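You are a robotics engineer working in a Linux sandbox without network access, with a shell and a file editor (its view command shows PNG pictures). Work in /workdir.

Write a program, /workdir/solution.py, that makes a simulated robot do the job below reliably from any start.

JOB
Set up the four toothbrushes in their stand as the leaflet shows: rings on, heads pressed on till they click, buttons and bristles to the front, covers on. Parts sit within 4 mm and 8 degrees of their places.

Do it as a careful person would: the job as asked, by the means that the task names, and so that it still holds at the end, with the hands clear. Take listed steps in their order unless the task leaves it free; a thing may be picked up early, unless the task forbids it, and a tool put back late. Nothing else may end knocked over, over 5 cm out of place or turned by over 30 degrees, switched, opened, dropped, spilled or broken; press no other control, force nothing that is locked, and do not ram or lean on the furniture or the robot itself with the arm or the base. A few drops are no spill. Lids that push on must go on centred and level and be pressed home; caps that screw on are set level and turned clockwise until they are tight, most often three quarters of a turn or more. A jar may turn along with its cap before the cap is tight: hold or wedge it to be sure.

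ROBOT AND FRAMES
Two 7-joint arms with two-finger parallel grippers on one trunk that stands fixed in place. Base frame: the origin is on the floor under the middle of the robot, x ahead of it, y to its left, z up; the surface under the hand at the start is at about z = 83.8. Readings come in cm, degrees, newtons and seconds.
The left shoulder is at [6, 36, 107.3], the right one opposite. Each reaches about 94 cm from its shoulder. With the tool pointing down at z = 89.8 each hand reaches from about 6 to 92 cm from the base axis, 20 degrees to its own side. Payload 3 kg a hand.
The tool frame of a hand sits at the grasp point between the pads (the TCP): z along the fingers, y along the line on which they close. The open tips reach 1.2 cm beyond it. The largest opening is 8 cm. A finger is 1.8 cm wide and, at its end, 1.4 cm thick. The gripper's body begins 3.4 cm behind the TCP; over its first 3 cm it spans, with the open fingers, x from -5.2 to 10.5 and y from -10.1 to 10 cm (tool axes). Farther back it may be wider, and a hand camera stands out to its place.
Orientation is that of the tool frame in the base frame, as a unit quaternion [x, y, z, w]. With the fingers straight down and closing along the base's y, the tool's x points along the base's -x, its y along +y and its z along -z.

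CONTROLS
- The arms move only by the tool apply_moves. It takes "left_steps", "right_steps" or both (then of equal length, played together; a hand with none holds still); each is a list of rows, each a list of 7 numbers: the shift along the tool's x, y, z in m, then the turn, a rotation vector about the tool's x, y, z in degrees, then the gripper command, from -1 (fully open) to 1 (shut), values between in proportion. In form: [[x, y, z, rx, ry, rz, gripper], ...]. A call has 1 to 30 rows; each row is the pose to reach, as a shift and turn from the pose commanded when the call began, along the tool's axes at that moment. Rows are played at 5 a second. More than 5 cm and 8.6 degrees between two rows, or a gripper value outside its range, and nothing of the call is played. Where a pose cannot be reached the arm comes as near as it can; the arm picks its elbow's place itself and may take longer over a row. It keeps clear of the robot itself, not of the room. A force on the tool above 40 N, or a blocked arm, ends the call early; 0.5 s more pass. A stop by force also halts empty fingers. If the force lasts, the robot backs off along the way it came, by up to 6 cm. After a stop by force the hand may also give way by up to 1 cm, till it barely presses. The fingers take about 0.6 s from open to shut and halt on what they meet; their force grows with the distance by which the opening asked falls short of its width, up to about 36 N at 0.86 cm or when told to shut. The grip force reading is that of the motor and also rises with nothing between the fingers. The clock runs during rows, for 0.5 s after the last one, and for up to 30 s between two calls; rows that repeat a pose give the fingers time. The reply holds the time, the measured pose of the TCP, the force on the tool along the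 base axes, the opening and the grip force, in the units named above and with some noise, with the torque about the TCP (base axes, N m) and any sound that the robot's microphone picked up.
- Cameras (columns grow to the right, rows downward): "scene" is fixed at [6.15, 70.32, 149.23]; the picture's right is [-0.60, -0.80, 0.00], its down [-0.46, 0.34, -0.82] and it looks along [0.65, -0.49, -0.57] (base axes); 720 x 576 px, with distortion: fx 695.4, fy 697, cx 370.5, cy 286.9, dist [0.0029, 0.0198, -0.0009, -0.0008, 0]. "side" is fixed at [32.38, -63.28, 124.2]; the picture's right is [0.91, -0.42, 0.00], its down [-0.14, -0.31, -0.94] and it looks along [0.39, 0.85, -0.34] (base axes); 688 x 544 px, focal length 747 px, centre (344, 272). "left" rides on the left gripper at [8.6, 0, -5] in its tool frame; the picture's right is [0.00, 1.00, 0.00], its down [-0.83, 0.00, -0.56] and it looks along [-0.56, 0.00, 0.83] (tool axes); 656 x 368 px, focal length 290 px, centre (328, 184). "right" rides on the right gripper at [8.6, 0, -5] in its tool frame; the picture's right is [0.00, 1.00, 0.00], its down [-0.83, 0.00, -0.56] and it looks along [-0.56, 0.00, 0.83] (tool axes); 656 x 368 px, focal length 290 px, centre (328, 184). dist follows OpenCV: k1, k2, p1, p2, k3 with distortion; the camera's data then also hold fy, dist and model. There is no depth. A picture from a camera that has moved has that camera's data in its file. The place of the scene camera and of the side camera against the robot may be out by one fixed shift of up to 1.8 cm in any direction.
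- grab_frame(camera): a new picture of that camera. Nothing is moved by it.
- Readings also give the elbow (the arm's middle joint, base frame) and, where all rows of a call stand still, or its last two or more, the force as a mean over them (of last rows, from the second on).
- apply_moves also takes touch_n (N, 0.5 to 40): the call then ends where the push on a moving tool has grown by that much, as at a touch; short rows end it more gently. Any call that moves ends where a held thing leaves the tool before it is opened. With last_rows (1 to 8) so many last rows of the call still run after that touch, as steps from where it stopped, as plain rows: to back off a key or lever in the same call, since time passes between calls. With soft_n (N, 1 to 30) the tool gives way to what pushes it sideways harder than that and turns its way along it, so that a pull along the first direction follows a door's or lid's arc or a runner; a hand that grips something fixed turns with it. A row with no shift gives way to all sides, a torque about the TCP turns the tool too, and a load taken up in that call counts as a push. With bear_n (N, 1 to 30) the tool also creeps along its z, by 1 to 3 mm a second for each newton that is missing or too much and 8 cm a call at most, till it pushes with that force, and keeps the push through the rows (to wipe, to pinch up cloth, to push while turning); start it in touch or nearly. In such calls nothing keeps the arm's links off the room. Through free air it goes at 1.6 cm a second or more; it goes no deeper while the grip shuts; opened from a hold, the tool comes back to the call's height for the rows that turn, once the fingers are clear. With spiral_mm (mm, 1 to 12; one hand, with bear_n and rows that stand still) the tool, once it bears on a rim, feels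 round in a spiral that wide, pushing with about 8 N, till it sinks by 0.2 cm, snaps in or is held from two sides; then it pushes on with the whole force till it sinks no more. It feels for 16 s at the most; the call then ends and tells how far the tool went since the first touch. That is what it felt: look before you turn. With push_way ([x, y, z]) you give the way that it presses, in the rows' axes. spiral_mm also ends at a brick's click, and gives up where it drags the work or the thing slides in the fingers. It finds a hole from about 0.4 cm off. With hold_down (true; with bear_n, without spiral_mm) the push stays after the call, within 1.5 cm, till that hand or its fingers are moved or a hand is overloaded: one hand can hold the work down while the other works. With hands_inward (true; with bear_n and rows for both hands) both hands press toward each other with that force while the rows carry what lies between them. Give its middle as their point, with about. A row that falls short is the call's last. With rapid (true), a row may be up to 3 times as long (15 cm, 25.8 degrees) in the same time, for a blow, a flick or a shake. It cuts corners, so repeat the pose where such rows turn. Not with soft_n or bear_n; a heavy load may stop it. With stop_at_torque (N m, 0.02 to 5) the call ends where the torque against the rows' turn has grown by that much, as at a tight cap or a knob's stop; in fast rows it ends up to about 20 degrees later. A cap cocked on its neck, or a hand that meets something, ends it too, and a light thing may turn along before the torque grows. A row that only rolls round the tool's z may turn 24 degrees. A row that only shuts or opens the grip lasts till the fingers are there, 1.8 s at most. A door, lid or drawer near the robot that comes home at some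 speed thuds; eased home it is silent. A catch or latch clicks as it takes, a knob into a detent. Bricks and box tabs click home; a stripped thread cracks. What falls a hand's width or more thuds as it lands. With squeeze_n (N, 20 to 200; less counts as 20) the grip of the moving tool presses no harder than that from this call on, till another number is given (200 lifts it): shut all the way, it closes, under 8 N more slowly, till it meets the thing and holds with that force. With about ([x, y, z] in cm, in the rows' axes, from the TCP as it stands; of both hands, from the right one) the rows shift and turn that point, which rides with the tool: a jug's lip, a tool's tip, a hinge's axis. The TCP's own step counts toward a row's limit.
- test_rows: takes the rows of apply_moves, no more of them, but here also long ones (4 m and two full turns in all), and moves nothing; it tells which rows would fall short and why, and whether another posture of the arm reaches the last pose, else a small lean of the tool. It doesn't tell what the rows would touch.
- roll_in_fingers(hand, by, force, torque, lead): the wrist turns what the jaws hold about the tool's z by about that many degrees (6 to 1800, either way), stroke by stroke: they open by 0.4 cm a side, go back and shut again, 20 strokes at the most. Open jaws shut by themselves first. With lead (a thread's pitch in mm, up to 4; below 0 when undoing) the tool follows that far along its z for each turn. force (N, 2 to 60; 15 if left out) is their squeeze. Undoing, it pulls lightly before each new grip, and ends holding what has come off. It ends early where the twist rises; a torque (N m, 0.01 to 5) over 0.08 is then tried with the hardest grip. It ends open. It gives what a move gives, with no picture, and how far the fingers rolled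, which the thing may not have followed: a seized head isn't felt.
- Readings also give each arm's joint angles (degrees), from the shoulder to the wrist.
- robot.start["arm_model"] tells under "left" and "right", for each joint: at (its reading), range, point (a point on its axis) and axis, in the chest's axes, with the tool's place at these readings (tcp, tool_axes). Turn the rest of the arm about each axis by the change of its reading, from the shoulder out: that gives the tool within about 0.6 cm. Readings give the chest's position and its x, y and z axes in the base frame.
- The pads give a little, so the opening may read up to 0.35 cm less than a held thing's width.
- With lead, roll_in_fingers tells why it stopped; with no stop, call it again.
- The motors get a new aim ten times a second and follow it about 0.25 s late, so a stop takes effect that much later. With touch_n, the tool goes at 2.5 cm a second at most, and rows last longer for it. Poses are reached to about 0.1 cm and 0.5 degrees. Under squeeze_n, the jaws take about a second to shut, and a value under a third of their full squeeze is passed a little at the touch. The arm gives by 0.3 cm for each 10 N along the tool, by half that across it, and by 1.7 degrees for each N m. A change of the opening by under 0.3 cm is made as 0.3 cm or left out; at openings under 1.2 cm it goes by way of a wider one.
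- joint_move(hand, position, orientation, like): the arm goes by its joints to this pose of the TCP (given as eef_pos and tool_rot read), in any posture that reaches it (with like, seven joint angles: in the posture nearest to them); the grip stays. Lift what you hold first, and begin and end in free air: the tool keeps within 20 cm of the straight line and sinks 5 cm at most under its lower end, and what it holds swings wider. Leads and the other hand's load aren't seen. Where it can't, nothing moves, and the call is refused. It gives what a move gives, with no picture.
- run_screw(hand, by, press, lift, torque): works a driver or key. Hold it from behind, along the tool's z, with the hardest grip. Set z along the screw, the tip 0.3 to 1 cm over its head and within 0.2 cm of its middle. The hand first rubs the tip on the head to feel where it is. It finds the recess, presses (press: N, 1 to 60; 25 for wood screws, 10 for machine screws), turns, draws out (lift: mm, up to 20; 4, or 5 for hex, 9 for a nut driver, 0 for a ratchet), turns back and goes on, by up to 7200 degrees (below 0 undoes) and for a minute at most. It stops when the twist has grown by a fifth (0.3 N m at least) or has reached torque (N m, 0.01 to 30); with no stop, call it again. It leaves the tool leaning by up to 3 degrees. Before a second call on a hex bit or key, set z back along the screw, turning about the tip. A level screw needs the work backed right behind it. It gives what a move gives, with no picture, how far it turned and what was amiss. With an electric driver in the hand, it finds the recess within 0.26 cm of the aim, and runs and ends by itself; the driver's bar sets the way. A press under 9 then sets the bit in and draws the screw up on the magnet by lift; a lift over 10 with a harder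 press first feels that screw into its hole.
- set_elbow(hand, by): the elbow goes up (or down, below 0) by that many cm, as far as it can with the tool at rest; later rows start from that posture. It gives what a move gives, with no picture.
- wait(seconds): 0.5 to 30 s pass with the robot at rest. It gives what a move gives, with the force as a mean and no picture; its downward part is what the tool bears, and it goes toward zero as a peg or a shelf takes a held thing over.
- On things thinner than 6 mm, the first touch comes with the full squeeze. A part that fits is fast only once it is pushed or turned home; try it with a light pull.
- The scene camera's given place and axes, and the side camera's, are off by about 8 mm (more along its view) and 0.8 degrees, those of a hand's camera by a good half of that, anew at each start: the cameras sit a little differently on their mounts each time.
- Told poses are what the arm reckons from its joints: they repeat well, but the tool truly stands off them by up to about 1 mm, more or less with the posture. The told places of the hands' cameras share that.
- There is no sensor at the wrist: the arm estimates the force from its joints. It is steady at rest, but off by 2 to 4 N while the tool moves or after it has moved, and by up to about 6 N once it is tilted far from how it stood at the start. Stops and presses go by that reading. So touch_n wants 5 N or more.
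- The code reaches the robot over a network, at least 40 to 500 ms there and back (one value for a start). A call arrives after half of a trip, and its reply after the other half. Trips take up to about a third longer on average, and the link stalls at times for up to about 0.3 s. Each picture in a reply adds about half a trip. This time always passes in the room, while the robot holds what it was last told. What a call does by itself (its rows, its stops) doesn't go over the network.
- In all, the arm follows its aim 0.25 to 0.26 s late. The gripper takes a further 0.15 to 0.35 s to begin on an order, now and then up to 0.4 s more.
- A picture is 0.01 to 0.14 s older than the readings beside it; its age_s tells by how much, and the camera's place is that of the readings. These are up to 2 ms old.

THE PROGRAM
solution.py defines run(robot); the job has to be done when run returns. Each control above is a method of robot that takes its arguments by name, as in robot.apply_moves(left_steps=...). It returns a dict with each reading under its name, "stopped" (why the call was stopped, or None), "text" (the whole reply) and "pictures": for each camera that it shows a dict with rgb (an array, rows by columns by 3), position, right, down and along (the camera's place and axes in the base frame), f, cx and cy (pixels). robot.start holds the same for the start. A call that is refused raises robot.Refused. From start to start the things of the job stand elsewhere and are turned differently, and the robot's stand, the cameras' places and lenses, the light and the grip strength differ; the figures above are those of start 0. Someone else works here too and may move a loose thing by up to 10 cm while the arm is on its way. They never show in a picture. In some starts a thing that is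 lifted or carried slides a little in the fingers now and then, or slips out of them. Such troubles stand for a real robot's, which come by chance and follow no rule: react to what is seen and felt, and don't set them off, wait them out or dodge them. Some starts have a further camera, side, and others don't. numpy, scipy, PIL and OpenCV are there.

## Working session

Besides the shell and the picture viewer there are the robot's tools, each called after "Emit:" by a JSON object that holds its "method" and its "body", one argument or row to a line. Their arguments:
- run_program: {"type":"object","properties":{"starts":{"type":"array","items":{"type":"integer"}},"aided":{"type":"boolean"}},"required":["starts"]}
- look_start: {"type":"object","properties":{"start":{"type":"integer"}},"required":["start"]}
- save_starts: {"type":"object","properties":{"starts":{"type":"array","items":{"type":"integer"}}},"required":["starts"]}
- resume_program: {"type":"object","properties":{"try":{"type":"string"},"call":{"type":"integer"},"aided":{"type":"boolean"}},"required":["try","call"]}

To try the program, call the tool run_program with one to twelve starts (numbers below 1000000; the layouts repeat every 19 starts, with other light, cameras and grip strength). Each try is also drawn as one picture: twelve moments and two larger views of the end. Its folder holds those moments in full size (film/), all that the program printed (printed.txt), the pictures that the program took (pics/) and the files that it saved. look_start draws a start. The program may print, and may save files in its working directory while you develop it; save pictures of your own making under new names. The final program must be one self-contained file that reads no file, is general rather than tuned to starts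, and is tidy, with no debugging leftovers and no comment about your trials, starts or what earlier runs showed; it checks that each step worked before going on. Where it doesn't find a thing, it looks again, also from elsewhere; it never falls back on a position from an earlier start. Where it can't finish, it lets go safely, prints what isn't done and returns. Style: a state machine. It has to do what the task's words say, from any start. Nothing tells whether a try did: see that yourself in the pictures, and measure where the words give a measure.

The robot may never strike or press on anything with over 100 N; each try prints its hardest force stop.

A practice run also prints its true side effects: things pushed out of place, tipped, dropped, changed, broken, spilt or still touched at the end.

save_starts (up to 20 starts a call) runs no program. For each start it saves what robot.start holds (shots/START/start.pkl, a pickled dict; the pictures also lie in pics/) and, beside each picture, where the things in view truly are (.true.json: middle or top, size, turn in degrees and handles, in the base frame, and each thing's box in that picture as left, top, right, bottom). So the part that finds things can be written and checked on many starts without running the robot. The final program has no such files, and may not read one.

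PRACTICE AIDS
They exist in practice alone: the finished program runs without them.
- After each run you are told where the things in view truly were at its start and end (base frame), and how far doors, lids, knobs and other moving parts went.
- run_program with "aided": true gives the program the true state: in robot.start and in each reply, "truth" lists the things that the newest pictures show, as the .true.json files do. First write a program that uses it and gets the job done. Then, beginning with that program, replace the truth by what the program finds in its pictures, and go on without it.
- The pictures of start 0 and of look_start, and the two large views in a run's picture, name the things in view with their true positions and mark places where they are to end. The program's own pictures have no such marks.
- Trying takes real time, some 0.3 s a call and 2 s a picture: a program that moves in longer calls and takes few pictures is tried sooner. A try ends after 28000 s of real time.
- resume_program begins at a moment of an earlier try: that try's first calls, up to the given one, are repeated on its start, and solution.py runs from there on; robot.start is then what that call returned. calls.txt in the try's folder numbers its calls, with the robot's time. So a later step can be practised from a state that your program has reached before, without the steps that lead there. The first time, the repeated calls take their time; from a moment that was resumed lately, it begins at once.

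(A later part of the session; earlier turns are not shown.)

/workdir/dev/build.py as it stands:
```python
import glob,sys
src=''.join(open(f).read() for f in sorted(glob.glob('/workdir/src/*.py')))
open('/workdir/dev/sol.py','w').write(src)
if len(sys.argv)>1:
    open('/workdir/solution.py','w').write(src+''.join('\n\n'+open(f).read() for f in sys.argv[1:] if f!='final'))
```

View /tmp/v.png

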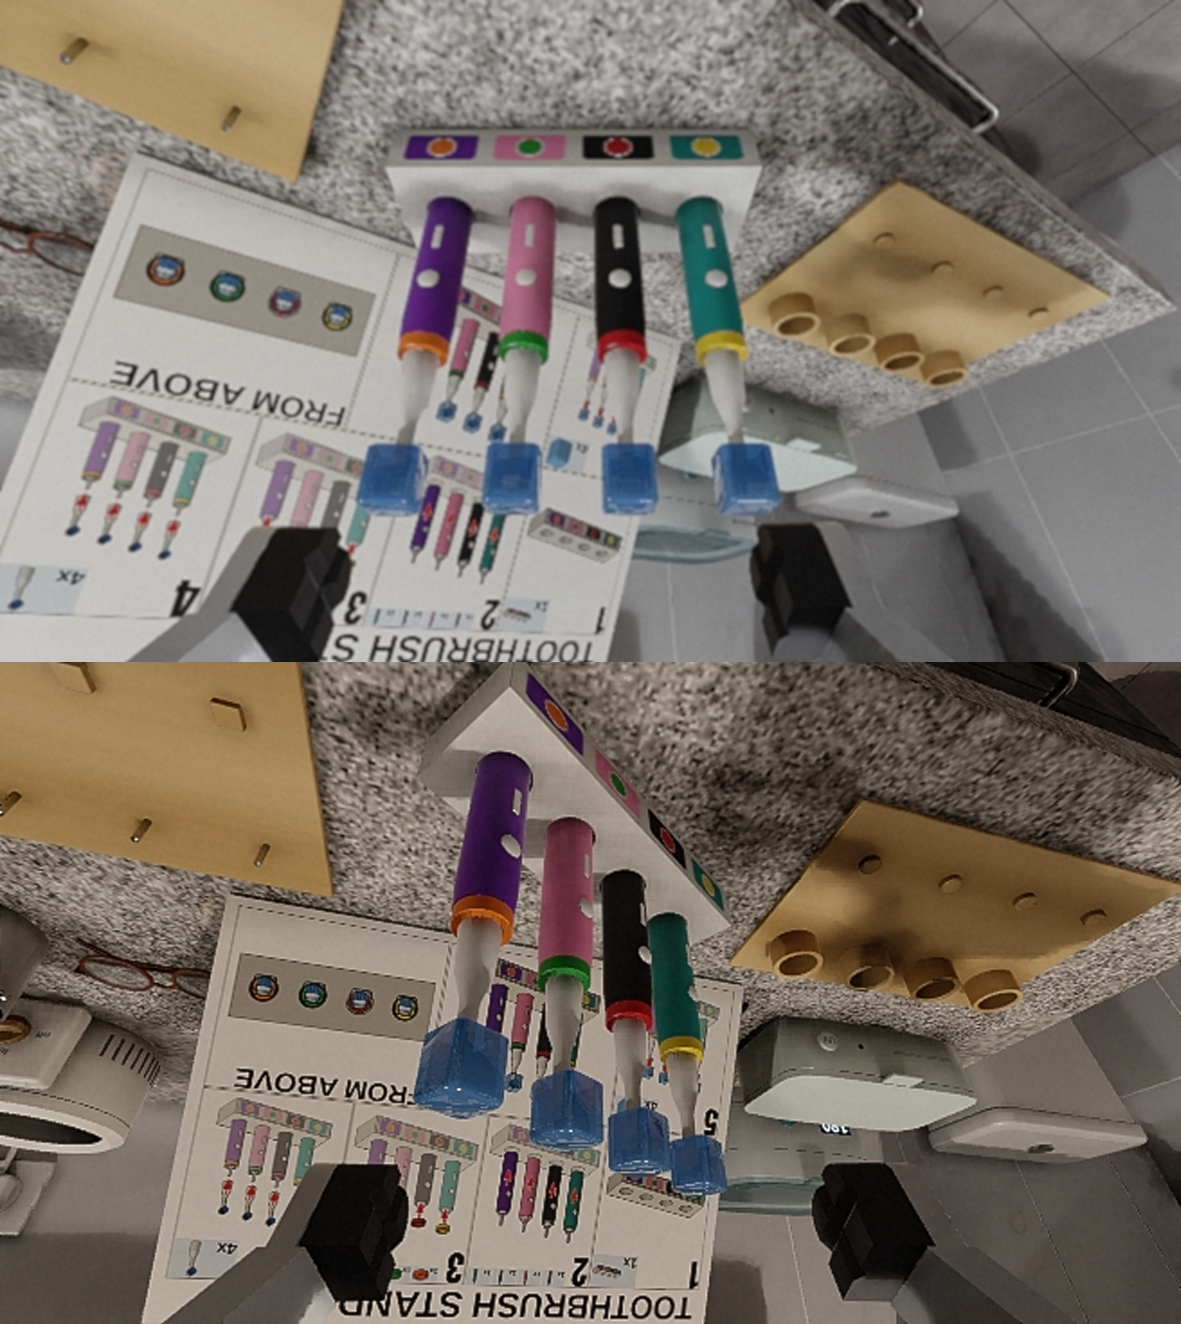

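Emit:
{"method": "run_program", "body": {
  "starts": [115,116,117,118,119,120,121,122,123]
}}

```text
start 115: the program ran to its end; ended at 953 s after 380 calls; force stops 0; side effects: none; picture: runs/044_start115/film.png
truly, at the start (base frame, cm): toothbrush stand middle [78.5, 7.2, 85.6], turned -78.0 degrees; teal toothbrush handle middle [78.3, 31.1, 92.0], turned -85.0 degrees; yellow marker ring middle [68.8, 36.9, 85.0], turned -85.0 degrees; blue brush cover middle [69.9, -11.3, 85.8], turned -93.0 degrees; black toothbrush handle middle [77.2, 44.3, 92.0], turned -85.0 degrees; red marker ring middle [70.0, 23.7, 85.0], turned -85.0 degrees; blue brush cover middle [67.6, -18.7, 85.8], turned -159.0 degrees; pink toothbrush handle middle [78.9, 24.5, 92.0], turned -85.0 degrees; green marker ring middle [68.2, 43.5, 85.0], turned -85.0 degrees; blue brush cover middle [67.4, -26.0, 85.8], turned -56.0 degrees; purple toothbrush handle middle [77.8, 37.7, 92.0], turned -85.0 degrees; orange marker ring middle [69.4, 30.3, 85.0], turned -85.0 degrees; blue brush cover middle [69.0, -31.1, 85.8], turned -93.0 degrees; white brush head middle [78.8, -11.7, 88.2], turned -93.0 degrees; white brush head middle [78.5, -18.4, 88.2], turned -53.0 degrees; white brush head middle [78.2, -24.9, 88.2], turned -123.0 degrees
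truly, at the end (base frame, cm): toothbrush stand middle [78.5, 7.2, 85.6], turned -78.0 degrees; teal toothbrush handle middle [76.9, 14.5, 92.1], turned -77.0 degrees; yellow marker ring middle [76.8, 14.5, 97.1], turned -108.0 degrees; blue brush cover middle [76.6, 14.5, 103.8], turned -77.0 degrees; black toothbrush handle middle [77.9, 9.6, 92.1], turned -75.0 degrees; red marker ring middle [77.9, 9.5, 97.1], turned -132.0 degrees; blue brush cover middle [77.6, 9.5, 103.8], turned -78.0 degrees; pink toothbrush handle middle [78.9, 4.7, 92.1], turned -78.0 degrees; green marker ring middle [78.9, 4.7, 97.1], turned -81.0 degrees; blue brush cover middle [78.7, 4.7, 103.8], turned -168.0 degrees; purple toothbrush handle middle [80.0, -0.2, 92.1], turned -78.0 degrees; orange marker ring middle [80.0, -0.2, 97.1], turned -148.0 degrees; blue brush cover middle [79.8, -0.2, 103.8], turned -167.0 degrees; white brush head middle [77.8, 9.5, 101.1], turned -76.0 degrees; white brush head middle [76.8, 14.5, 101.1], turned -78.0 degrees; white brush head middle [78.8, 4.7, 101.1], turned -78.0 degrees
Setback: the purple handle slid in the fingers.
Setback: the purple handle slipped out of the fingers.
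Setback: the red ring slipped out of the fingers.
All four brushes are set up.

start 116: the program ran to its end; ended at 882 s after 365 calls; force stops 0; side effects: none; picture: runs/044_start116/film.png
truly, at the start (base frame, cm): toothbrush stand middle [81.7, 15.9, 85.6], turned -80.0 degrees; teal toothbrush handle middle [85.4, 40.9, 92.0], turned -90.0 degrees; yellow marker ring middle [76.4, 47.6, 85.0], turned -90.0 degrees; blue brush cover middle [72.7, -2.1, 85.8], turned -93.0 degrees; black toothbrush handle middle [85.4, 54.1, 92.0], turned -90.0 degrees; red marker ring middle [74.8, 33.0, 85.0], turned -53.0 degrees; blue brush cover middle [72.4, -8.7, 85.8], turned -93.0 degrees; pink toothbrush handle middle [85.3, 34.3, 92.0], turned -90.0 degrees; green marker ring middle [76.4, 54.2, 85.0], turned -90.0 degrees; blue brush cover middle [72.0, -15.3, 85.8], turned -93.0 degrees; purple toothbrush handle middle [85.4, 47.5, 92.0], turned -90.0 degrees; orange marker ring middle [76.4, 41.0, 85.0], turned -90.0 degrees; blue brush cover middle [71.7, -21.9, 85.8], turned -93.0 degrees; white brush head middle [81.6, -2.6, 88.2], turned -93.0 degrees; white brush head middle [81.3, -9.2, 88.2], turned -53.0 degrees; white brush head middle [81.0, -15.7, 88.2], turned -123.0 degrees
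truly, at the end (base frame, cm): toothbrush stand middle [81.7, 15.9, 85.6], turned -80.0 degrees; teal toothbrush handle middle [80.4, 23.4, 92.1], turned -80.0 degrees; yellow marker ring middle [80.3, 23.3, 97.1], turned -115.0 degrees; blue brush cover middle [80.1, 23.3, 103.8], turned -80.0 degrees; black toothbrush handle middle [81.2, 18.4, 92.1], turned -80.0 degrees; red marker ring middle [81.2, 18.4, 97.1], turned 58.0 degrees; blue brush cover middle [80.9, 18.4, 103.8], turned -79.0 degrees; pink toothbrush handle middle [82.1, 13.5, 92.1], turned -80.0 degrees; green marker ring middle [82.2, 13.5, 97.1], turned -123.0 degrees; blue brush cover middle [81.9, 13.5, 103.8], turned -80.0 degrees; purple toothbrush handle middle [83.0, 8.5, 92.1], turned -80.0 degrees; orange marker ring middle [83.0, 8.5, 97.1], turned -136.0 degrees; blue brush cover middle [82.7, 8.5, 103.8], turned -80.0 degrees; white brush head middle [80.3, 23.4, 101.1], turned -81.0 degrees; white brush head middle [82.9, 8.5, 101.1], turned -79.0 degrees; white brush head middle [81.1, 18.4, 101.1], turned -80.0 degrees
All four brushes are set up.

start 117: the program ran to its end; ended at 744 s after 304 calls; force stops 0; side effects: none; picture: runs/044_start117/film.png
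truly, at the start (base frame, cm): toothbrush stand middle [72.8, 11.8, 85.6], turned -101.0 degrees; teal toothbrush handle middle [72.0, 38.1, 92.0], turned -97.0 degrees; yellow marker ring middle [63.8, 45.8, 85.0], turned -97.0 degrees; blue brush cover middle [66.0, -7.7, 85.8], turned -96.0 degrees; black toothbrush handle middle [73.6, 51.2, 92.0], turned -97.0 degrees; red marker ring middle [62.2, 32.7, 85.0], turned -97.0 degrees; blue brush cover middle [65.2, -14.2, 85.8], turned -96.0 degrees; pink toothbrush handle middle [71.2, 31.6, 92.0], turned -97.0 degrees; green marker ring middle [64.6, 52.3, 85.0], turned -97.0 degrees; blue brush cover middle [64.5, -20.8, 85.8], turned -96.0 degrees; purple toothbrush handle middle [72.8, 44.7, 92.0], turned -97.0 degrees; orange marker ring middle [61.5, 37.7, 85.0], turned 27.0 degrees; blue brush cover middle [61.9, -26.8, 85.8], turned -92.0 degrees; white brush head middle [74.8, -8.7, 88.2], turned -96.0 degrees; white brush head middle [74.1, -15.3, 88.2], turned -56.0 degrees; white brush head middle [73.4, -21.8, 88.2], turned -126.0 degrees
truly, at the end (base frame, cm): toothbrush stand middle [72.8, 11.8, 85.6], turned -101.0 degrees; teal toothbrush handle middle [74.2, 19.2, 92.1], turned -101.0 degrees; yellow marker ring middle [74.3, 19.2, 97.1], turned -111.0 degrees; blue brush cover middle [73.8, 19.3, 103.8], turned -100.0 degrees; black toothbrush handle middle [73.3, 14.4, 92.1], turned -101.0 degrees; red marker ring middle [73.2, 14.3, 97.1], turned -121.0 degrees; blue brush cover middle [71.9, 9.5, 103.8], turned -98.0 degrees; pink toothbrush handle middle [72.3, 9.3, 92.1], turned -101.0 degrees; green marker ring middle [72.3, 9.3, 97.1], turned -133.0 degrees; blue brush cover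 middle [72.9, 14.5, 103.8], turned -100.0 degrees; purple toothbrush handle middle [71.4, 4.5, 92.1], turned -100.0 degrees; orange marker ring middle [71.4, 4.5, 97.1], turned -35.0 degrees; blue brush cover middle [71.0, 4.6, 103.8], turned -100.0 degrees; white brush head middle [74.1, 19.3, 101.1], turned -99.0 degrees; white brush head middle [71.3, 4.5, 101.1], turned -100.0 degrees; white brush head middle [73.2, 14.4, 101.1], turned -101.0 degrees
All four brushes are set up.

start 118: the program ran to its end; ended at 831 s after 342 calls; force stops 0; side effects: none; picture: runs/044_start118/film.png
truly, at the start (base frame, cm): toothbrush stand middle [72.8, 6.7, 85.6], turned -82.0 degrees; teal toothbrush handle middle [78.3, 31.2, 92.0], turned -98.0 degrees; yellow marker ring middle [70.3, 39.0, 85.0], turned -98.0 degrees; blue brush cover middle [72.6, -10.2, 85.8], turned 22.0 degrees; black toothbrush handle middle [80.1, 44.3, 92.0], turned -98.0 degrees; red marker ring middle [68.5, 25.9, 85.0], turned -98.0 degrees; blue brush cover middle [70.2, -17.2, 85.8], turned -93.0 degrees; pink toothbrush handle middle [77.4, 24.6, 92.0], turned -98.0 degrees; green marker ring middle [71.2, 45.5, 85.0], turned -98.0 degrees; blue brush cover middle [71.4, -25.8, 85.8], turned -103.0 degrees; purple toothbrush handle middle [79.2, 37.7, 92.0], turned -98.0 degrees; orange marker ring middle [69.4, 32.4, 85.0], turned -98.0 degrees; blue brush cover middle [69.5, -30.4, 85.8], turned -93.0 degrees; white brush head middle [79.5, -11.2, 88.2], turned -93.0 degrees; white brush head middle [79.2, -17.8, 88.2], turned -53.0 degrees; white brush head middle [78.8, -24.3, 88.2], turned -123.0 degrees
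truly, at the end (base frame, cm): toothbrush stand middle [72.8, 6.7, 85.6], turned -82.0 degrees; teal toothbrush handle middle [71.7, 14.1, 92.1], turned -82.0 degrees; yellow marker ring middle [71.7, 14.0, 97.1], turned -130.0 degrees; blue brush cover middle [72.7, 4.2, 103.8], turned 8.0 degrees; black toothbrush handle middle [72.4, 9.2, 92.1], turned -82.0 degrees; red marker ring middle [72.5, 9.3, 97.1], turned -82.0 degrees; blue brush cover middle [71.3, 14.0, 103.8], turned -82.0 degrees; pink toothbrush handle middle [73.0, 4.2, 92.1], turned -81.0 degrees; green marker ring middle [73.0, 4.1, 97.1], turned -134.0 degrees; blue brush cover middle [72.1, 9.2, 103.8], turned -173.0 degrees; purple toothbrush handle middle [73.8, -0.7, 92.1], turned -81.0 degrees; orange marker ring middle [73.8, -0.7, 97.1], turned -120.0 degrees; blue brush cover middle [73.4, -0.7, 103.8], turned -82.0 degrees; white brush head middle [73.0, 4.2, 101.1], turned -82.0 degrees; white brush head middle [73.7, -0.7, 101.1], turned -82.0 degrees; white brush head middle [71.6, 14.1, 101.1], turned -83.0 degrees
Setback: the red ring slipped out of the fingers.
All four brushes are set up.

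start 119: the program ran to its end; ended at 769 s after 328 calls; force stops 0; side effects: none; picture: runs/044_start119/film.png
truly, at the start (base frame, cm): toothbrush stand middle [75.7, 27.6, 85.6], turned -71.0 degrees; teal toothbrush handle middle [77.0, 51.6, 92.0], turned -98.0 degrees; yellow marker ring middle [69.0, 59.3, 85.0], turned -98.0 degrees; blue brush cover middle [70.6, 10.6, 85.8], turned -96.0 degrees; black toothbrush handle middle [78.8, 64.7, 92.0], turned -98.0 degrees; red marker ring middle [67.2, 46.2, 85.0], turned -98.0 degrees; blue brush cover middle [69.9, 4.0, 85.8], turned -96.0 degrees; pink toothbrush handle middle [76.2, 45.0, 92.0], turned -98.0 degrees; green marker ring middle [69.9, 65.9, 85.0], turned -98.0 degrees; blue brush cover middle [69.2, -2.5, 85.8], turned -96.0 degrees; purple toothbrush handle middle [77.9, 58.1, 92.0], turned -98.0 degrees; orange marker ring middle [68.1, 52.8, 85.0], turned -98.0 degrees; blue brush cover middle [68.5, -9.1, 85.8], turned -96.0 degrees; white brush head middle [79.5, 9.6, 88.2], turned -96.0 degrees; white brush head middle [78.8, 3.0, 88.2], turned -56.0 degrees; white brush head middle [78.1, -3.5, 88.2], turned -126.0 degrees
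truly, at the end (base frame, cm): toothbrush stand middle [75.7, 27.6, 85.6], turned -71.0 degrees; teal toothbrush handle middle [73.3, 34.7, 92.1], turned -71.0 degrees; yellow marker ring middle [73.3, 34.8, 97.1], turned -107.0 degrees; blue brush cover middle [76.2, 25.2, 103.8], turned -70.0 degrees; black toothbrush handle middle [74.9, 29.9, 92.1], turned -71.0 degrees; red marker ring middle [74.9, 29.9, 97.1], turned -116.0 degrees; blue brush cover middle [73.0, 34.6, 103.8], turned -72.0 degrees; pink toothbrush handle middle [76.5, 25.2, 92.1], turned -71.0 degrees; green marker ring middle [76.6, 25.3, 97.1], turned -139.0 degrees; blue brush cover middle [74.6, 29.7, 103.8], turned -72.0 degrees; purple toothbrush handle middle [78.1, 20.4, 92.1], turned -71.0 degrees; orange marker ring middle [78.0, 20.4, 97.1], turned -121.0 degrees; blue brush cover middle [77.8, 20.3, 103.8], turned -72.0 degrees; white brush head middle [74.8, 29.9, 101.1], turned -71.0 degrees; white brush head middle [78.0, 20.4, 101.1], turned -71.0 degrees; white brush head middle [76.4, 25.2, 101.1], turned -71.0 degrees
Setback: the purple handle slid in the fingers.
All four brushes are set up.

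start 120: the program ran to its end; ended at 1361 s after 510 calls; force stops 0; side effects: none; picture: runs/044_start120/film.png
truly, at the start (base frame, cm): toothbrush stand middle [77.0, 7.4, 85.6], turned -112.0 degrees; teal toothbrush handle middle [81.0, 31.1, 92.0], turned -92.0 degrees; yellow marker ring middle [72.3, 38.0, 85.0], turned -92.0 degrees; blue brush cover middle [73.4, -10.0, 85.8], turned -94.0 degrees; black toothbrush handle middle [81.5, 44.3, 92.0], turned -92.0 degrees; red marker ring middle [71.8, 24.8, 85.0], turned -92.0 degrees; blue brush cover middle [73.0, -16.6, 85.8], turned -94.0 degrees; pink toothbrush handle middle [80.8, 24.5, 92.0], turned -92.0 degrees; green marker ring middle [70.7, 43.4, 85.0], turned -34.0 degrees; blue brush cover middle [72.5, -23.2, 85.8], turned -94.0 degrees; purple toothbrush handle middle [81.2, 37.7, 92.0], turned -92.0 degrees; orange marker ring middle [72.0, 31.4, 85.0], turned -92.0 degrees; blue brush cover middle [72.1, -29.8, 85.8], turned -94.0 degrees; white brush head middle [82.3, -10.6, 88.2], turned -94.0 degrees; white brush head middle [81.9, -17.2, 88.2], turned -54.0 degrees; white brush head middle [81.5, -23.7, 88.2], turned -124.0 degrees
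truly, at the end (base frame, cm): toothbrush stand middle [77.0, 7.4, 85.6], turned -112.0 degrees; teal toothbrush handle middle [79.7, 14.4, 92.1], turned -112.0 degrees; yellow marker ring middle [79.6, 14.4, 97.1], turned -116.0 degrees; blue brush cover middle [79.4, 14.4, 103.8], turned 159.0 degrees; black toothbrush handle middle [77.8, 9.7, 92.1], turned -112.0 degrees; red marker ring middle [77.8, 9.7, 97.1], turned -98.0 degrees; blue brush cover middle [77.5, 9.8, 103.8], turned -112.0 degrees; pink toothbrush handle middle [76.1, 5.0, 92.1], turned -111.0 degrees; green marker ring middle [76.1, 5.0, 97.1], turned -80.0 degrees; blue brush cover middle [73.8, 0.4, 103.8], turned -20.0 degrees; purple toothbrush handle middle [74.2, 0.3, 92.1], turned -111.0 degrees; orange marker ring middle [74.1, 0.4, 97.1], turned -113.0 degrees; blue brush cover middle [75.8, 5.1, 103.8], turned -110.0 degrees; white brush head middle [79.6, 14.4, 101.1], turned -111.0 degrees; white brush head middle [74.1, 0.4, 101.1], turned -111.0 degrees; white brush head middle [76.0, 5.1, 101.1], turned -111.0 degrees
Setback: the head slipped out of the fingers.
All four brushes are set up.

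start 121: the program ran to its end; ended at 932 s after 357 calls; force stops 0; side effects: none; picture: runs/044_start121/film.png
truly, at the start (base frame, cm): toothbrush stand middle [74.7, 5.2, 85.6], turned -87.0 degrees; teal toothbrush handle middle [71.9, 30.4, 92.0], turned -85.0 degrees; yellow marker ring middle [62.3, 36.2, 85.0], turned -85.0 degrees; blue brush cover middle [63.0, -13.7, 85.8], turned -90.0 degrees; black toothbrush handle middle [70.6, 43.6, 92.0], turned -85.0 degrees; red marker ring middle [63.5, 23.0, 85.0], turned -85.0 degrees; blue brush cover middle [61.4, -18.5, 85.8], turned 78.0 degrees; pink toothbrush handle middle [72.5, 23.9, 92.0], turned -85.0 degrees; green marker ring middle [61.7, 42.7, 85.0], turned -85.0 degrees; blue brush cover middle [63.1, -26.9, 85.8], turned -90.0 degrees; purple toothbrush handle middle [71.2, 37.0, 92.0], turned -85.0 degrees; orange marker ring middle [62.9, 29.6, 85.0], turned -85.0 degrees; blue brush cover middle [63.1, -33.5, 85.8], turned -90.0 degrees; white brush head middle [72.0, -13.7, 88.2], turned -90.0 degrees; white brush head middle [72.0, -20.4, 88.2], turned -50.0 degrees; white brush head middle [72.0, -26.9, 88.2], turned -120.0 degrees
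truly, at the end (base frame, cm): toothbrush stand middle [74.7, 5.2, 85.6], turned -87.0 degrees; teal toothbrush handle middle [74.4, 12.7, 92.1], turned -85.0 degrees; yellow marker ring middle [74.4, 12.8, 97.1], turned -90.0 degrees; blue brush cover middle [74.1, 12.7, 103.8], turned -86.0 degrees; black toothbrush handle middle [74.6, 7.8, 92.1], turned -86.0 degrees; red marker ring middle [74.6, 7.8, 97.1], turned -101.0 degrees; blue brush cover middle [74.4, 7.8, 103.8], turned 94.0 degrees; pink toothbrush handle middle [74.9, 2.7, 92.1], turned -88.0 degrees; green marker ring middle [74.9, 2.7, 97.1], turned -116.0 degrees; blue brush cover middle [74.6, 2.7, 103.8], turned -177.0 degrees; purple toothbrush handle middle [75.2, -2.3, 92.1], turned -87.0 degrees; orange marker ring middle [75.2, -2.3, 97.1], turned -67.0 degrees; blue brush cover middle [74.9, -2.3, 103.8], turned -87.0 degrees; white brush head middle [74.3, 12.7, 101.1], turned -86.0 degrees; white brush head middle [74.5, 7.8, 101.1], turned -86.0 degrees; white brush head middle [75.1, -2.3, 101.1], turned -87.0 degrees
Setback: the cover is no longer where it was.
All four brushes are set up.

start 122: the program ran to its end; ended at 928 s after 373 calls; force stops 0; side effects: none; picture: runs/044_start122/film.png
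truly, at the start (base frame, cm): toothbrush stand middle [73.4, 16.2, 85.6], turned -69.0 degrees; teal toothbrush handle middle [77.0, 39.7, 92.0], turned -95.0 degrees; yellow marker ring middle [68.7, 47.1, 85.0], turned -95.0 degrees; blue brush cover middle [68.3, -3.1, 85.8], turned -86.0 degrees; black toothbrush handle middle [78.2, 52.8, 92.0], turned -95.0 degrees; red marker ring middle [67.4, 34.0, 85.0], turned -95.0 degrees; blue brush cover middle [68.7, -9.7, 85.8], turned -86.0 degrees; pink toothbrush handle middle [76.4, 33.1, 92.0], turned -95.0 degrees; green marker ring middle [69.3, 53.7, 85.0], turned -95.0 degrees; blue brush cover middle [69.2, -16.3, 85.8], turned -86.0 degrees; purple toothbrush handle middle [77.6, 46.2, 92.0], turned -95.0 degrees; orange marker ring middle [68.0, 40.5, 85.0], turned -95.0 degrees; blue brush cover middle [69.7, -22.9, 85.8], turned -86.0 degrees; white brush head middle [77.2, -2.5, 88.2], turned -86.0 degrees; white brush head middle [77.7, -9.1, 88.2], turned -46.0 degrees; white brush head middle [78.1, -15.6, 88.2], turned -116.0 degrees
truly, at the end (base frame, cm): toothbrush stand middle [73.4, 16.2, 85.6], turned -69.0 degrees; teal toothbrush handle middle [70.8, 23.3, 92.1], turned -69.0 degrees; yellow marker ring middle [70.8, 23.2, 97.1], turned -92.0 degrees; blue brush cover middle [72.2, 18.4, 103.8], turned -66.0 degrees; black toothbrush handle middle [72.5, 18.6, 92.1], turned -78.0 degrees; red marker ring middle [72.4, 18.6, 97.1], turned -95.0 degrees; blue brush cover middle [70.5, 23.2, 103.8], turned -70.0 degrees; pink toothbrush handle middle [74.3, 13.8, 92.1], turned -69.0 degrees; green marker ring middle [74.2, 13.8, 97.1], turned -138.0 degrees; blue brush cover middle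 [74.0, 13.7, 103.8], turned -69.0 degrees; purple toothbrush handle middle [76.0, 9.1, 92.1], turned -69.0 degrees; orange marker ring middle [76.0, 9.1, 97.1], turned -131.0 degrees; blue brush cover middle [75.8, 9.0, 103.8], turned -160.0 degrees; white brush head middle [70.7, 23.2, 101.1], turned -69.0 degrees; white brush head middle [72.4, 18.5, 101.1], turned -62.0 degrees; white brush head middle [74.2, 13.8, 101.1], turned -70.0 degrees
Setback: the yellow ring slipped out of the fingers.
Not done: the handle of brush 2 from the left doesn't face the front.

start 123: the program ran to its end; ended at 985 s after 380 calls; force stops 0; side effects: none; picture: runs/044_start123/film.png
truly, at the start (base frame, cm): toothbrush stand middle [73.9, 5.1, 85.6], turned 2.0 degrees; teal toothbrush handle middle [76.9, 30.8, 92.0], turned -88.0 degrees; yellow marker ring middle [67.7, 37.1, 85.0], turned -88.0 degrees; blue brush cover middle [69.5, -13.3, 85.8], turned -85.0 degrees; black toothbrush handle middle [76.5, 44.0, 92.0], turned -88.0 degrees; red marker ring middle [68.1, 23.9, 85.0], turned -88.0 degrees; blue brush cover middle [70.1, -19.9, 85.8], turned -85.0 degrees; pink toothbrush handle middle [77.1, 24.2, 92.0], turned -88.0 degrees; green marker ring middle [67.6, 43.7, 85.0], turned -88.0 degrees; blue brush cover middle [70.0, -28.4, 85.8], turned 101.0 degrees; purple toothbrush handle middle [76.7, 37.4, 92.0], turned -88.0 degrees; orange marker ring middle [67.9, 30.5, 85.0], turned -88.0 degrees; blue brush cover middle [71.3, -33.0, 85.8], turned -85.0 degrees; white brush head middle [78.3, -12.5, 88.2], turned -85.0 degrees; white brush head middle [79.0, -19.1, 88.2], turned -45.0 degrees; white brush head middle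 [79.6, -25.6, 88.2], turned -115.0 degrees
truly, at the end (base frame, cm): toothbrush stand middle [73.9, 5.1, 85.6], turned 2.0 degrees; teal toothbrush handle middle [66.4, 4.8, 92.1], turned 1.0 degrees; yellow marker ring middle [66.5, 4.8, 97.1], turned -118.0 degrees; blue brush cover middle [81.3, 5.1, 103.8], turned -88.0 degrees; black toothbrush handle middle [71.4, 5.0, 92.1], turned 0.0 degrees; red marker ring middle [71.3, 5.0, 97.1], turned -112.0 degrees; blue brush cover middle [66.3, 4.4, 103.8], turned -88.0 degrees; pink toothbrush handle middle [76.4, 5.1, 92.1], turned 0.0 degrees; green marker ring middle [76.4, 5.1, 97.1], turned -119.0 degrees; blue brush cover middle [76.3, 4.8, 103.8], turned 2.0 degrees; purple toothbrush handle middle [81.4, 5.4, 92.1], turned 4.0 degrees; orange marker ring middle [81.4, 5.4, 97.1], turned -81.0 degrees; blue brush cover middle [71.3, 4.7, 103.8], turned -88.0 degrees; white brush head middle [81.4, 5.3, 101.1], turned 3.0 degrees; white brush head middle [76.4, 5.0, 101.1], turned 1.0 degrees; white brush head middle [66.4, 4.7, 101.1], turned 1.0 degrees
Setback: the purple handle slipped out of the fingers.
All four brushes are set up.
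```

```bash
cd /workdir
head -5 runs/044_start122/calls.txt | cut -c1-300; wc -l runs/044_start122/calls.txt; ls runs/044_start122/pics | grep png | tr '\n' ' '; sed -n '288,322p' src/40_room.py
```

```text
1 3.0 s apply_moves
2 8.3 s apply_moves
3 8.4 s grab_frame
4 11.1 s apply_moves
5 11.2 s grab_frame
373 runs/044_start122/calls.txt
000_left.png 000_right.png 000_scene.png 000_side.png 004_left.png 006_left.png 009_left.png 011_left.png 014_left.png 016_left.png 020_right.png 023_right.png 025_right.png 028_right.png 030_right.png 033_right.png 040_left.png 051_left.png 057_left.png 059_left.png 069_left.png 075_left.png 079_left.png 090_left.png 096_left.png 099_left.png 109_left.png 114_left.png 118_left.png 128_left.png 133_left.png 137_left.png 148_left.png 153_left.png 155_left.png 164_left.png 170_left.png 172_left.png 183_left.png 185_left.png 187_left.png 189_left.png 192_left.png 194_left.png 197_right.png 199_right.png 201_right.png 204_right.png 206_right.png 208_right.png 211_right.png 215_left.png 223_left.png 228_left.png 232_right.png 241_right.png 248_right.png 254_left.png 263_left.png 269_left.png 277_left.png 286_left.png 291_right.png 300_right.png 309_left.png 316_left.png 323_left.png 328_right.png 336_right.png 343_right.png 347_right.png 355_right.png 360_right.png 366_left.png 374_left.png 379_left.png 381_left.png 390_left.png 395_left.png 397_left.png 406_left.png 411_left.png 416_right.png     swings: tuple = (90,)  # how far it may be tipped to come to stand

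    def grasp(self, side, pitch):
        """The tool's pose in the part's frame."""
        height = np.interp(abs(pitch), (0, 15, 30), self.heights)
        past = self.past * np.sign(pitch) * ramp(abs(pitch), 15, 30)
        return tool_pose(UP * height + heading(side) * past, side, pitch)


GRIPS = {
    "handle": Grip((11.75, 11.94, 12.04), width=2.45, opening=4.4, release=3.4, lift=2.9, hover=6.0,
                   entry=STAND_HEIGHT - HOLE_FLOOR, beyond=0.6, slack=0.4, sides=range(0, 360, 15), aside=1.2,
                   waists=(10.4, 9.0, 7.6, 6.2, 4.8, 3.4), girth=2.7),
    "ring": Grip((1.3, 1.49, 1.59), width=2.43, opening=3.8, release=3.3, lift=1.9, hover=4.5,
                 entry=SHAFT_TIP - SHOULDER, beyond=0.05, slack=0.45, spins=range(0, 360, 15)),
    # A head's neck has eight sides. The pads take two flats, clear of the cone and the bristles, or it would turn.
    "head": Grip((4.65, 4.72, 4.82), width=0.7, opening=3.4, release=3.0, lift=2.9, hover=5.5, past=0.4,
                 entry=SHAFT_TIP - COLLAR, beyond=0.0, slack=1.7, sides=tuple(np.arange(22.5, 360, 45)),
                 waists=(4.5, 1.4), girth=1.7),
    "cover": Grip((2.2, 2.39, 2.49), width=2.23, opening=3.8, release=3.1, lift=1.5, hover=4.5,
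                  entry=2.25, beyond=0.05, slack=0.6, spins=(0, 90, 180, 270),
                  waists=(COVER_HEIGHT / 2,), girth=2.5, swings=(74, 62)),
}
PITCHES = (0, 10, 20, 25, 30, 35, -10, -20)
STEEP_PITCHES = (39, 43, -32, -45)
TIPPING_PITCHES = (26, 22, 18, 12, 5, -30, -36, -42, -47)
SHIFTING_PITCHES = (0, 12, 25, -12, -25, -38)
SLANTS = (0, 12, -12, 24, -24)
RELAY_COST = 8.0


def footing(kind, frame):
    """The upright frame in which the grasp of a part is given. A fallen part's has x towards its foot."""
    if not fallen(frame):
        return frame
```

```bash
cd /workdir; export OMP_NUM_THREADS=1; python3 dev/build.py dev/hook.py; python3 - <<'E'
import cv2,numpy as np
P='/workdir/runs/044_start122/pics/'
names='228_left 232_right 241_right 248_right 254_left 263_left 269_left 277_left 286_left 291_right 300_right 309_left'.split()
ims=[]
for n in names:
    im=cv2.imread(P+n+'.png'); h,w=im.shape[:2]; im=cv2.resize(im[h//6:h,w//4:3*w//4],(440,410),interpolation=cv2.INTER_CUBIC); cv2.putText(im,n,(5,20),0,.7,(0,255,255),2); ims.append(im)
cv2.imwrite('/tmp/v.png',np.vstack([np.hstack(ims[i:i+4]) for i in range(0,12,4)]))
E
```

```text
(no output)
```

View /tmp/v.png

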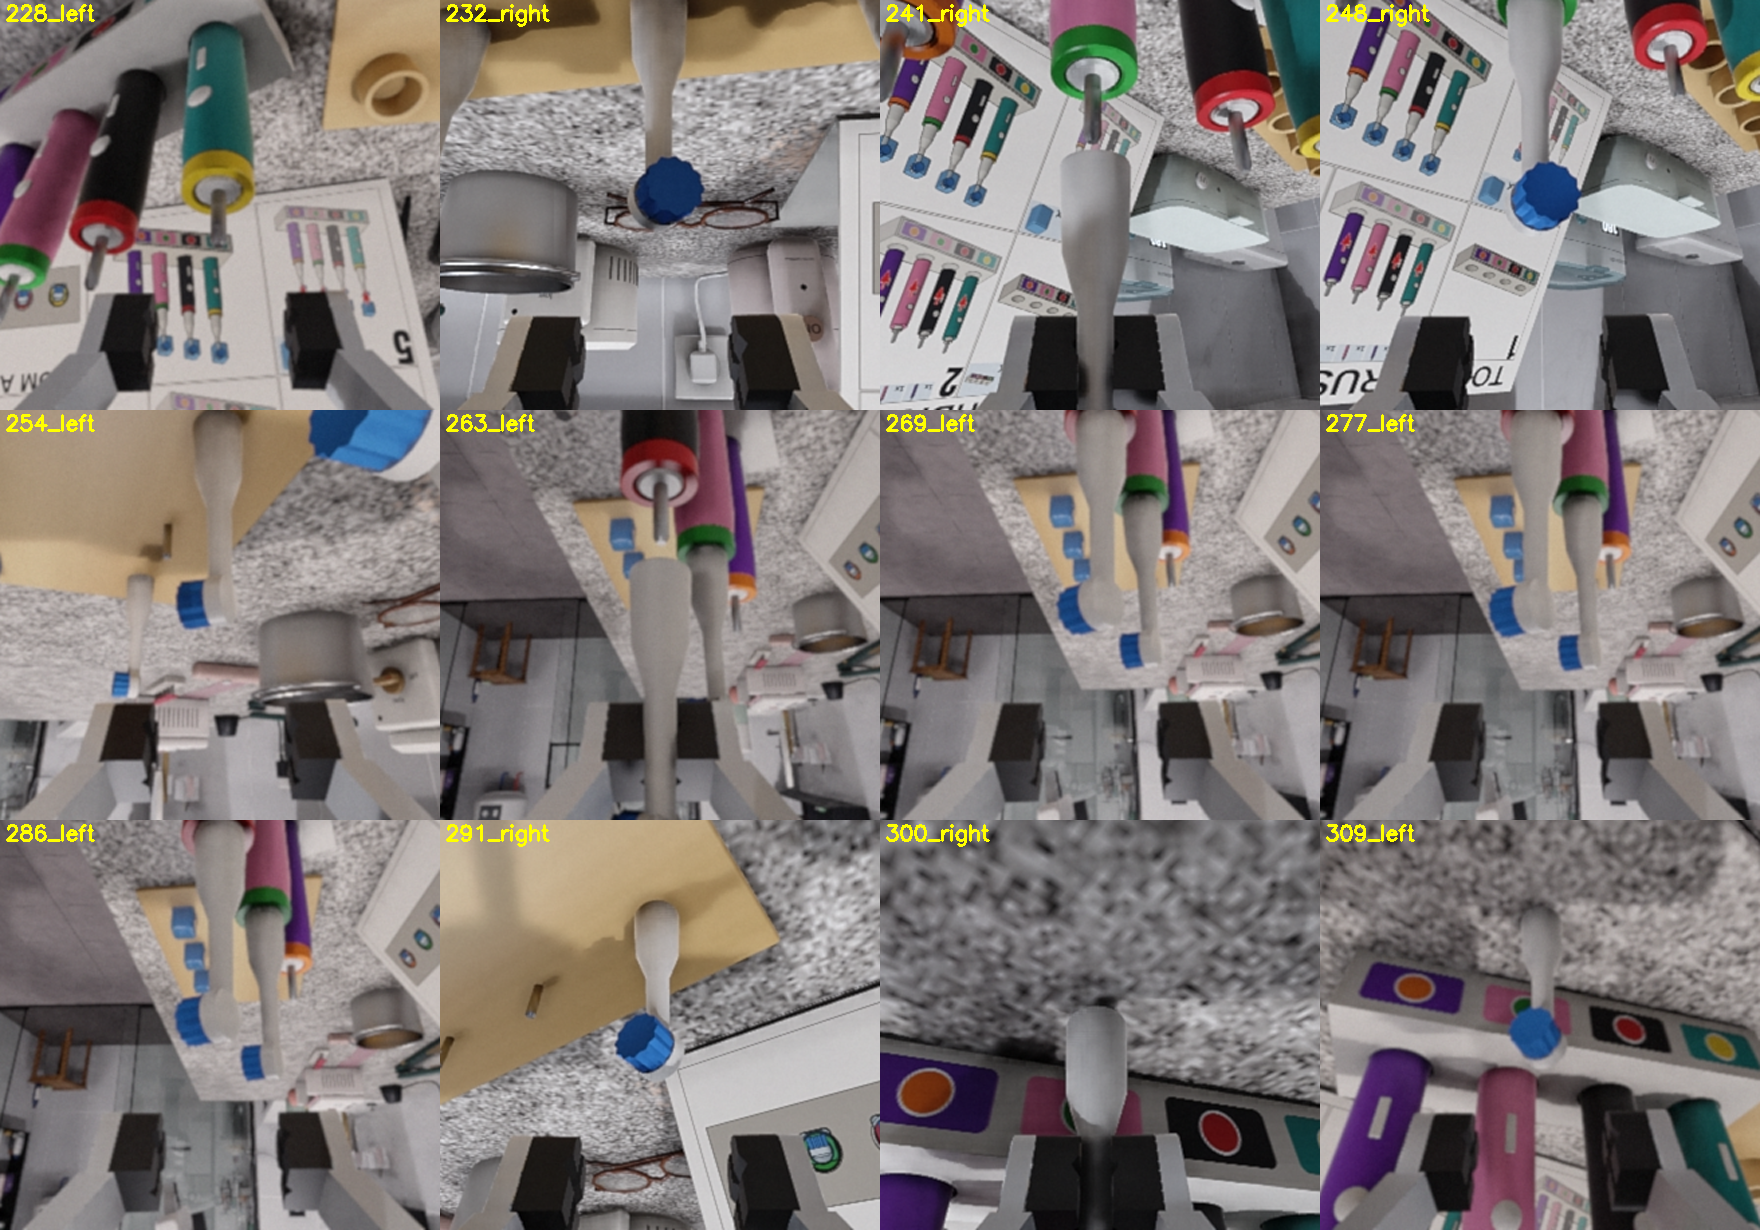

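Emit:
{"method": "run_program", "body": {
  "starts": [122],
  "aided": true
}}

```text
start 122: the program ran to its end; ended at 705 s after 301 calls; force stops 0; side effects: none; picture: runs/045_start122/film.png
truly, at the start (base frame, cm): toothbrush stand middle [73.4, 16.2, 85.6], turned -69.0 degrees; teal toothbrush handle middle [77.0, 39.7, 92.0], turned -95.0 degrees; yellow marker ring middle [68.7, 47.1, 85.0], turned -95.0 degrees; blue brush cover middle [68.3, -3.1, 85.8], turned -86.0 degrees; black toothbrush handle middle [78.2, 52.8, 92.0], turned -95.0 degrees; red marker ring middle [67.4, 34.0, 85.0], turned -95.0 degrees; blue brush cover middle [68.7, -9.7, 85.8], turned -86.0 degrees; pink toothbrush handle middle [76.4, 33.1, 92.0], turned -95.0 degrees; green marker ring middle [69.3, 53.7, 85.0], turned -95.0 degrees; blue brush cover middle [69.2, -16.3, 85.8], turned -86.0 degrees; purple toothbrush handle middle [77.6, 46.2, 92.0], turned -95.0 degrees; orange marker ring middle [68.0, 40.5, 85.0], turned -95.0 degrees; blue brush cover middle [69.7, -22.9, 85.8], turned -86.0 degrees; white brush head middle [77.2, -2.5, 88.2], turned -86.0 degrees; white brush head middle [77.7, -9.1, 88.2], turned -46.0 degrees; white brush head middle [78.1, -15.6, 88.2], turned -116.0 degrees
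truly, at the end (base frame, cm): toothbrush stand middle [73.4, 16.2, 85.6], turned -69.0 degrees; teal toothbrush handle middle [70.8, 23.3, 92.1], turned -69.0 degrees; yellow marker ring middle [70.8, 23.4, 97.1], turned -111.0 degrees; blue brush cover middle [72.2, 18.4, 103.8], turned -69.0 degrees; black toothbrush handle middle [72.6, 18.6, 92.1], turned -69.0 degrees; red marker ring middle [72.5, 18.6, 97.1], turned -95.0 degrees; blue brush cover middle [70.5, 23.2, 103.8], turned -70.0 degrees; pink toothbrush handle middle [74.3, 13.9, 92.1], turned -69.0 degrees; green marker ring middle [74.2, 13.9, 97.1], turned -134.0 degrees; blue brush cover middle [74.0, 13.8, 103.8], turned -69.0 degrees; purple toothbrush handle middle [76.0, 9.1, 92.1], turned -69.0 degrees; orange marker ring middle [76.1, 9.1, 97.1], turned -118.0 degrees; blue brush cover middle [75.8, 9.1, 103.8], turned -159.0 degrees; white brush head middle [70.7, 23.3, 101.1], turned -71.0 degrees; white brush head middle [74.2, 13.9, 101.1], turned -70.0 degrees; white brush head middle [72.5, 18.5, 101.1], turned -69.0 degrees
All four brushes are set up.
```

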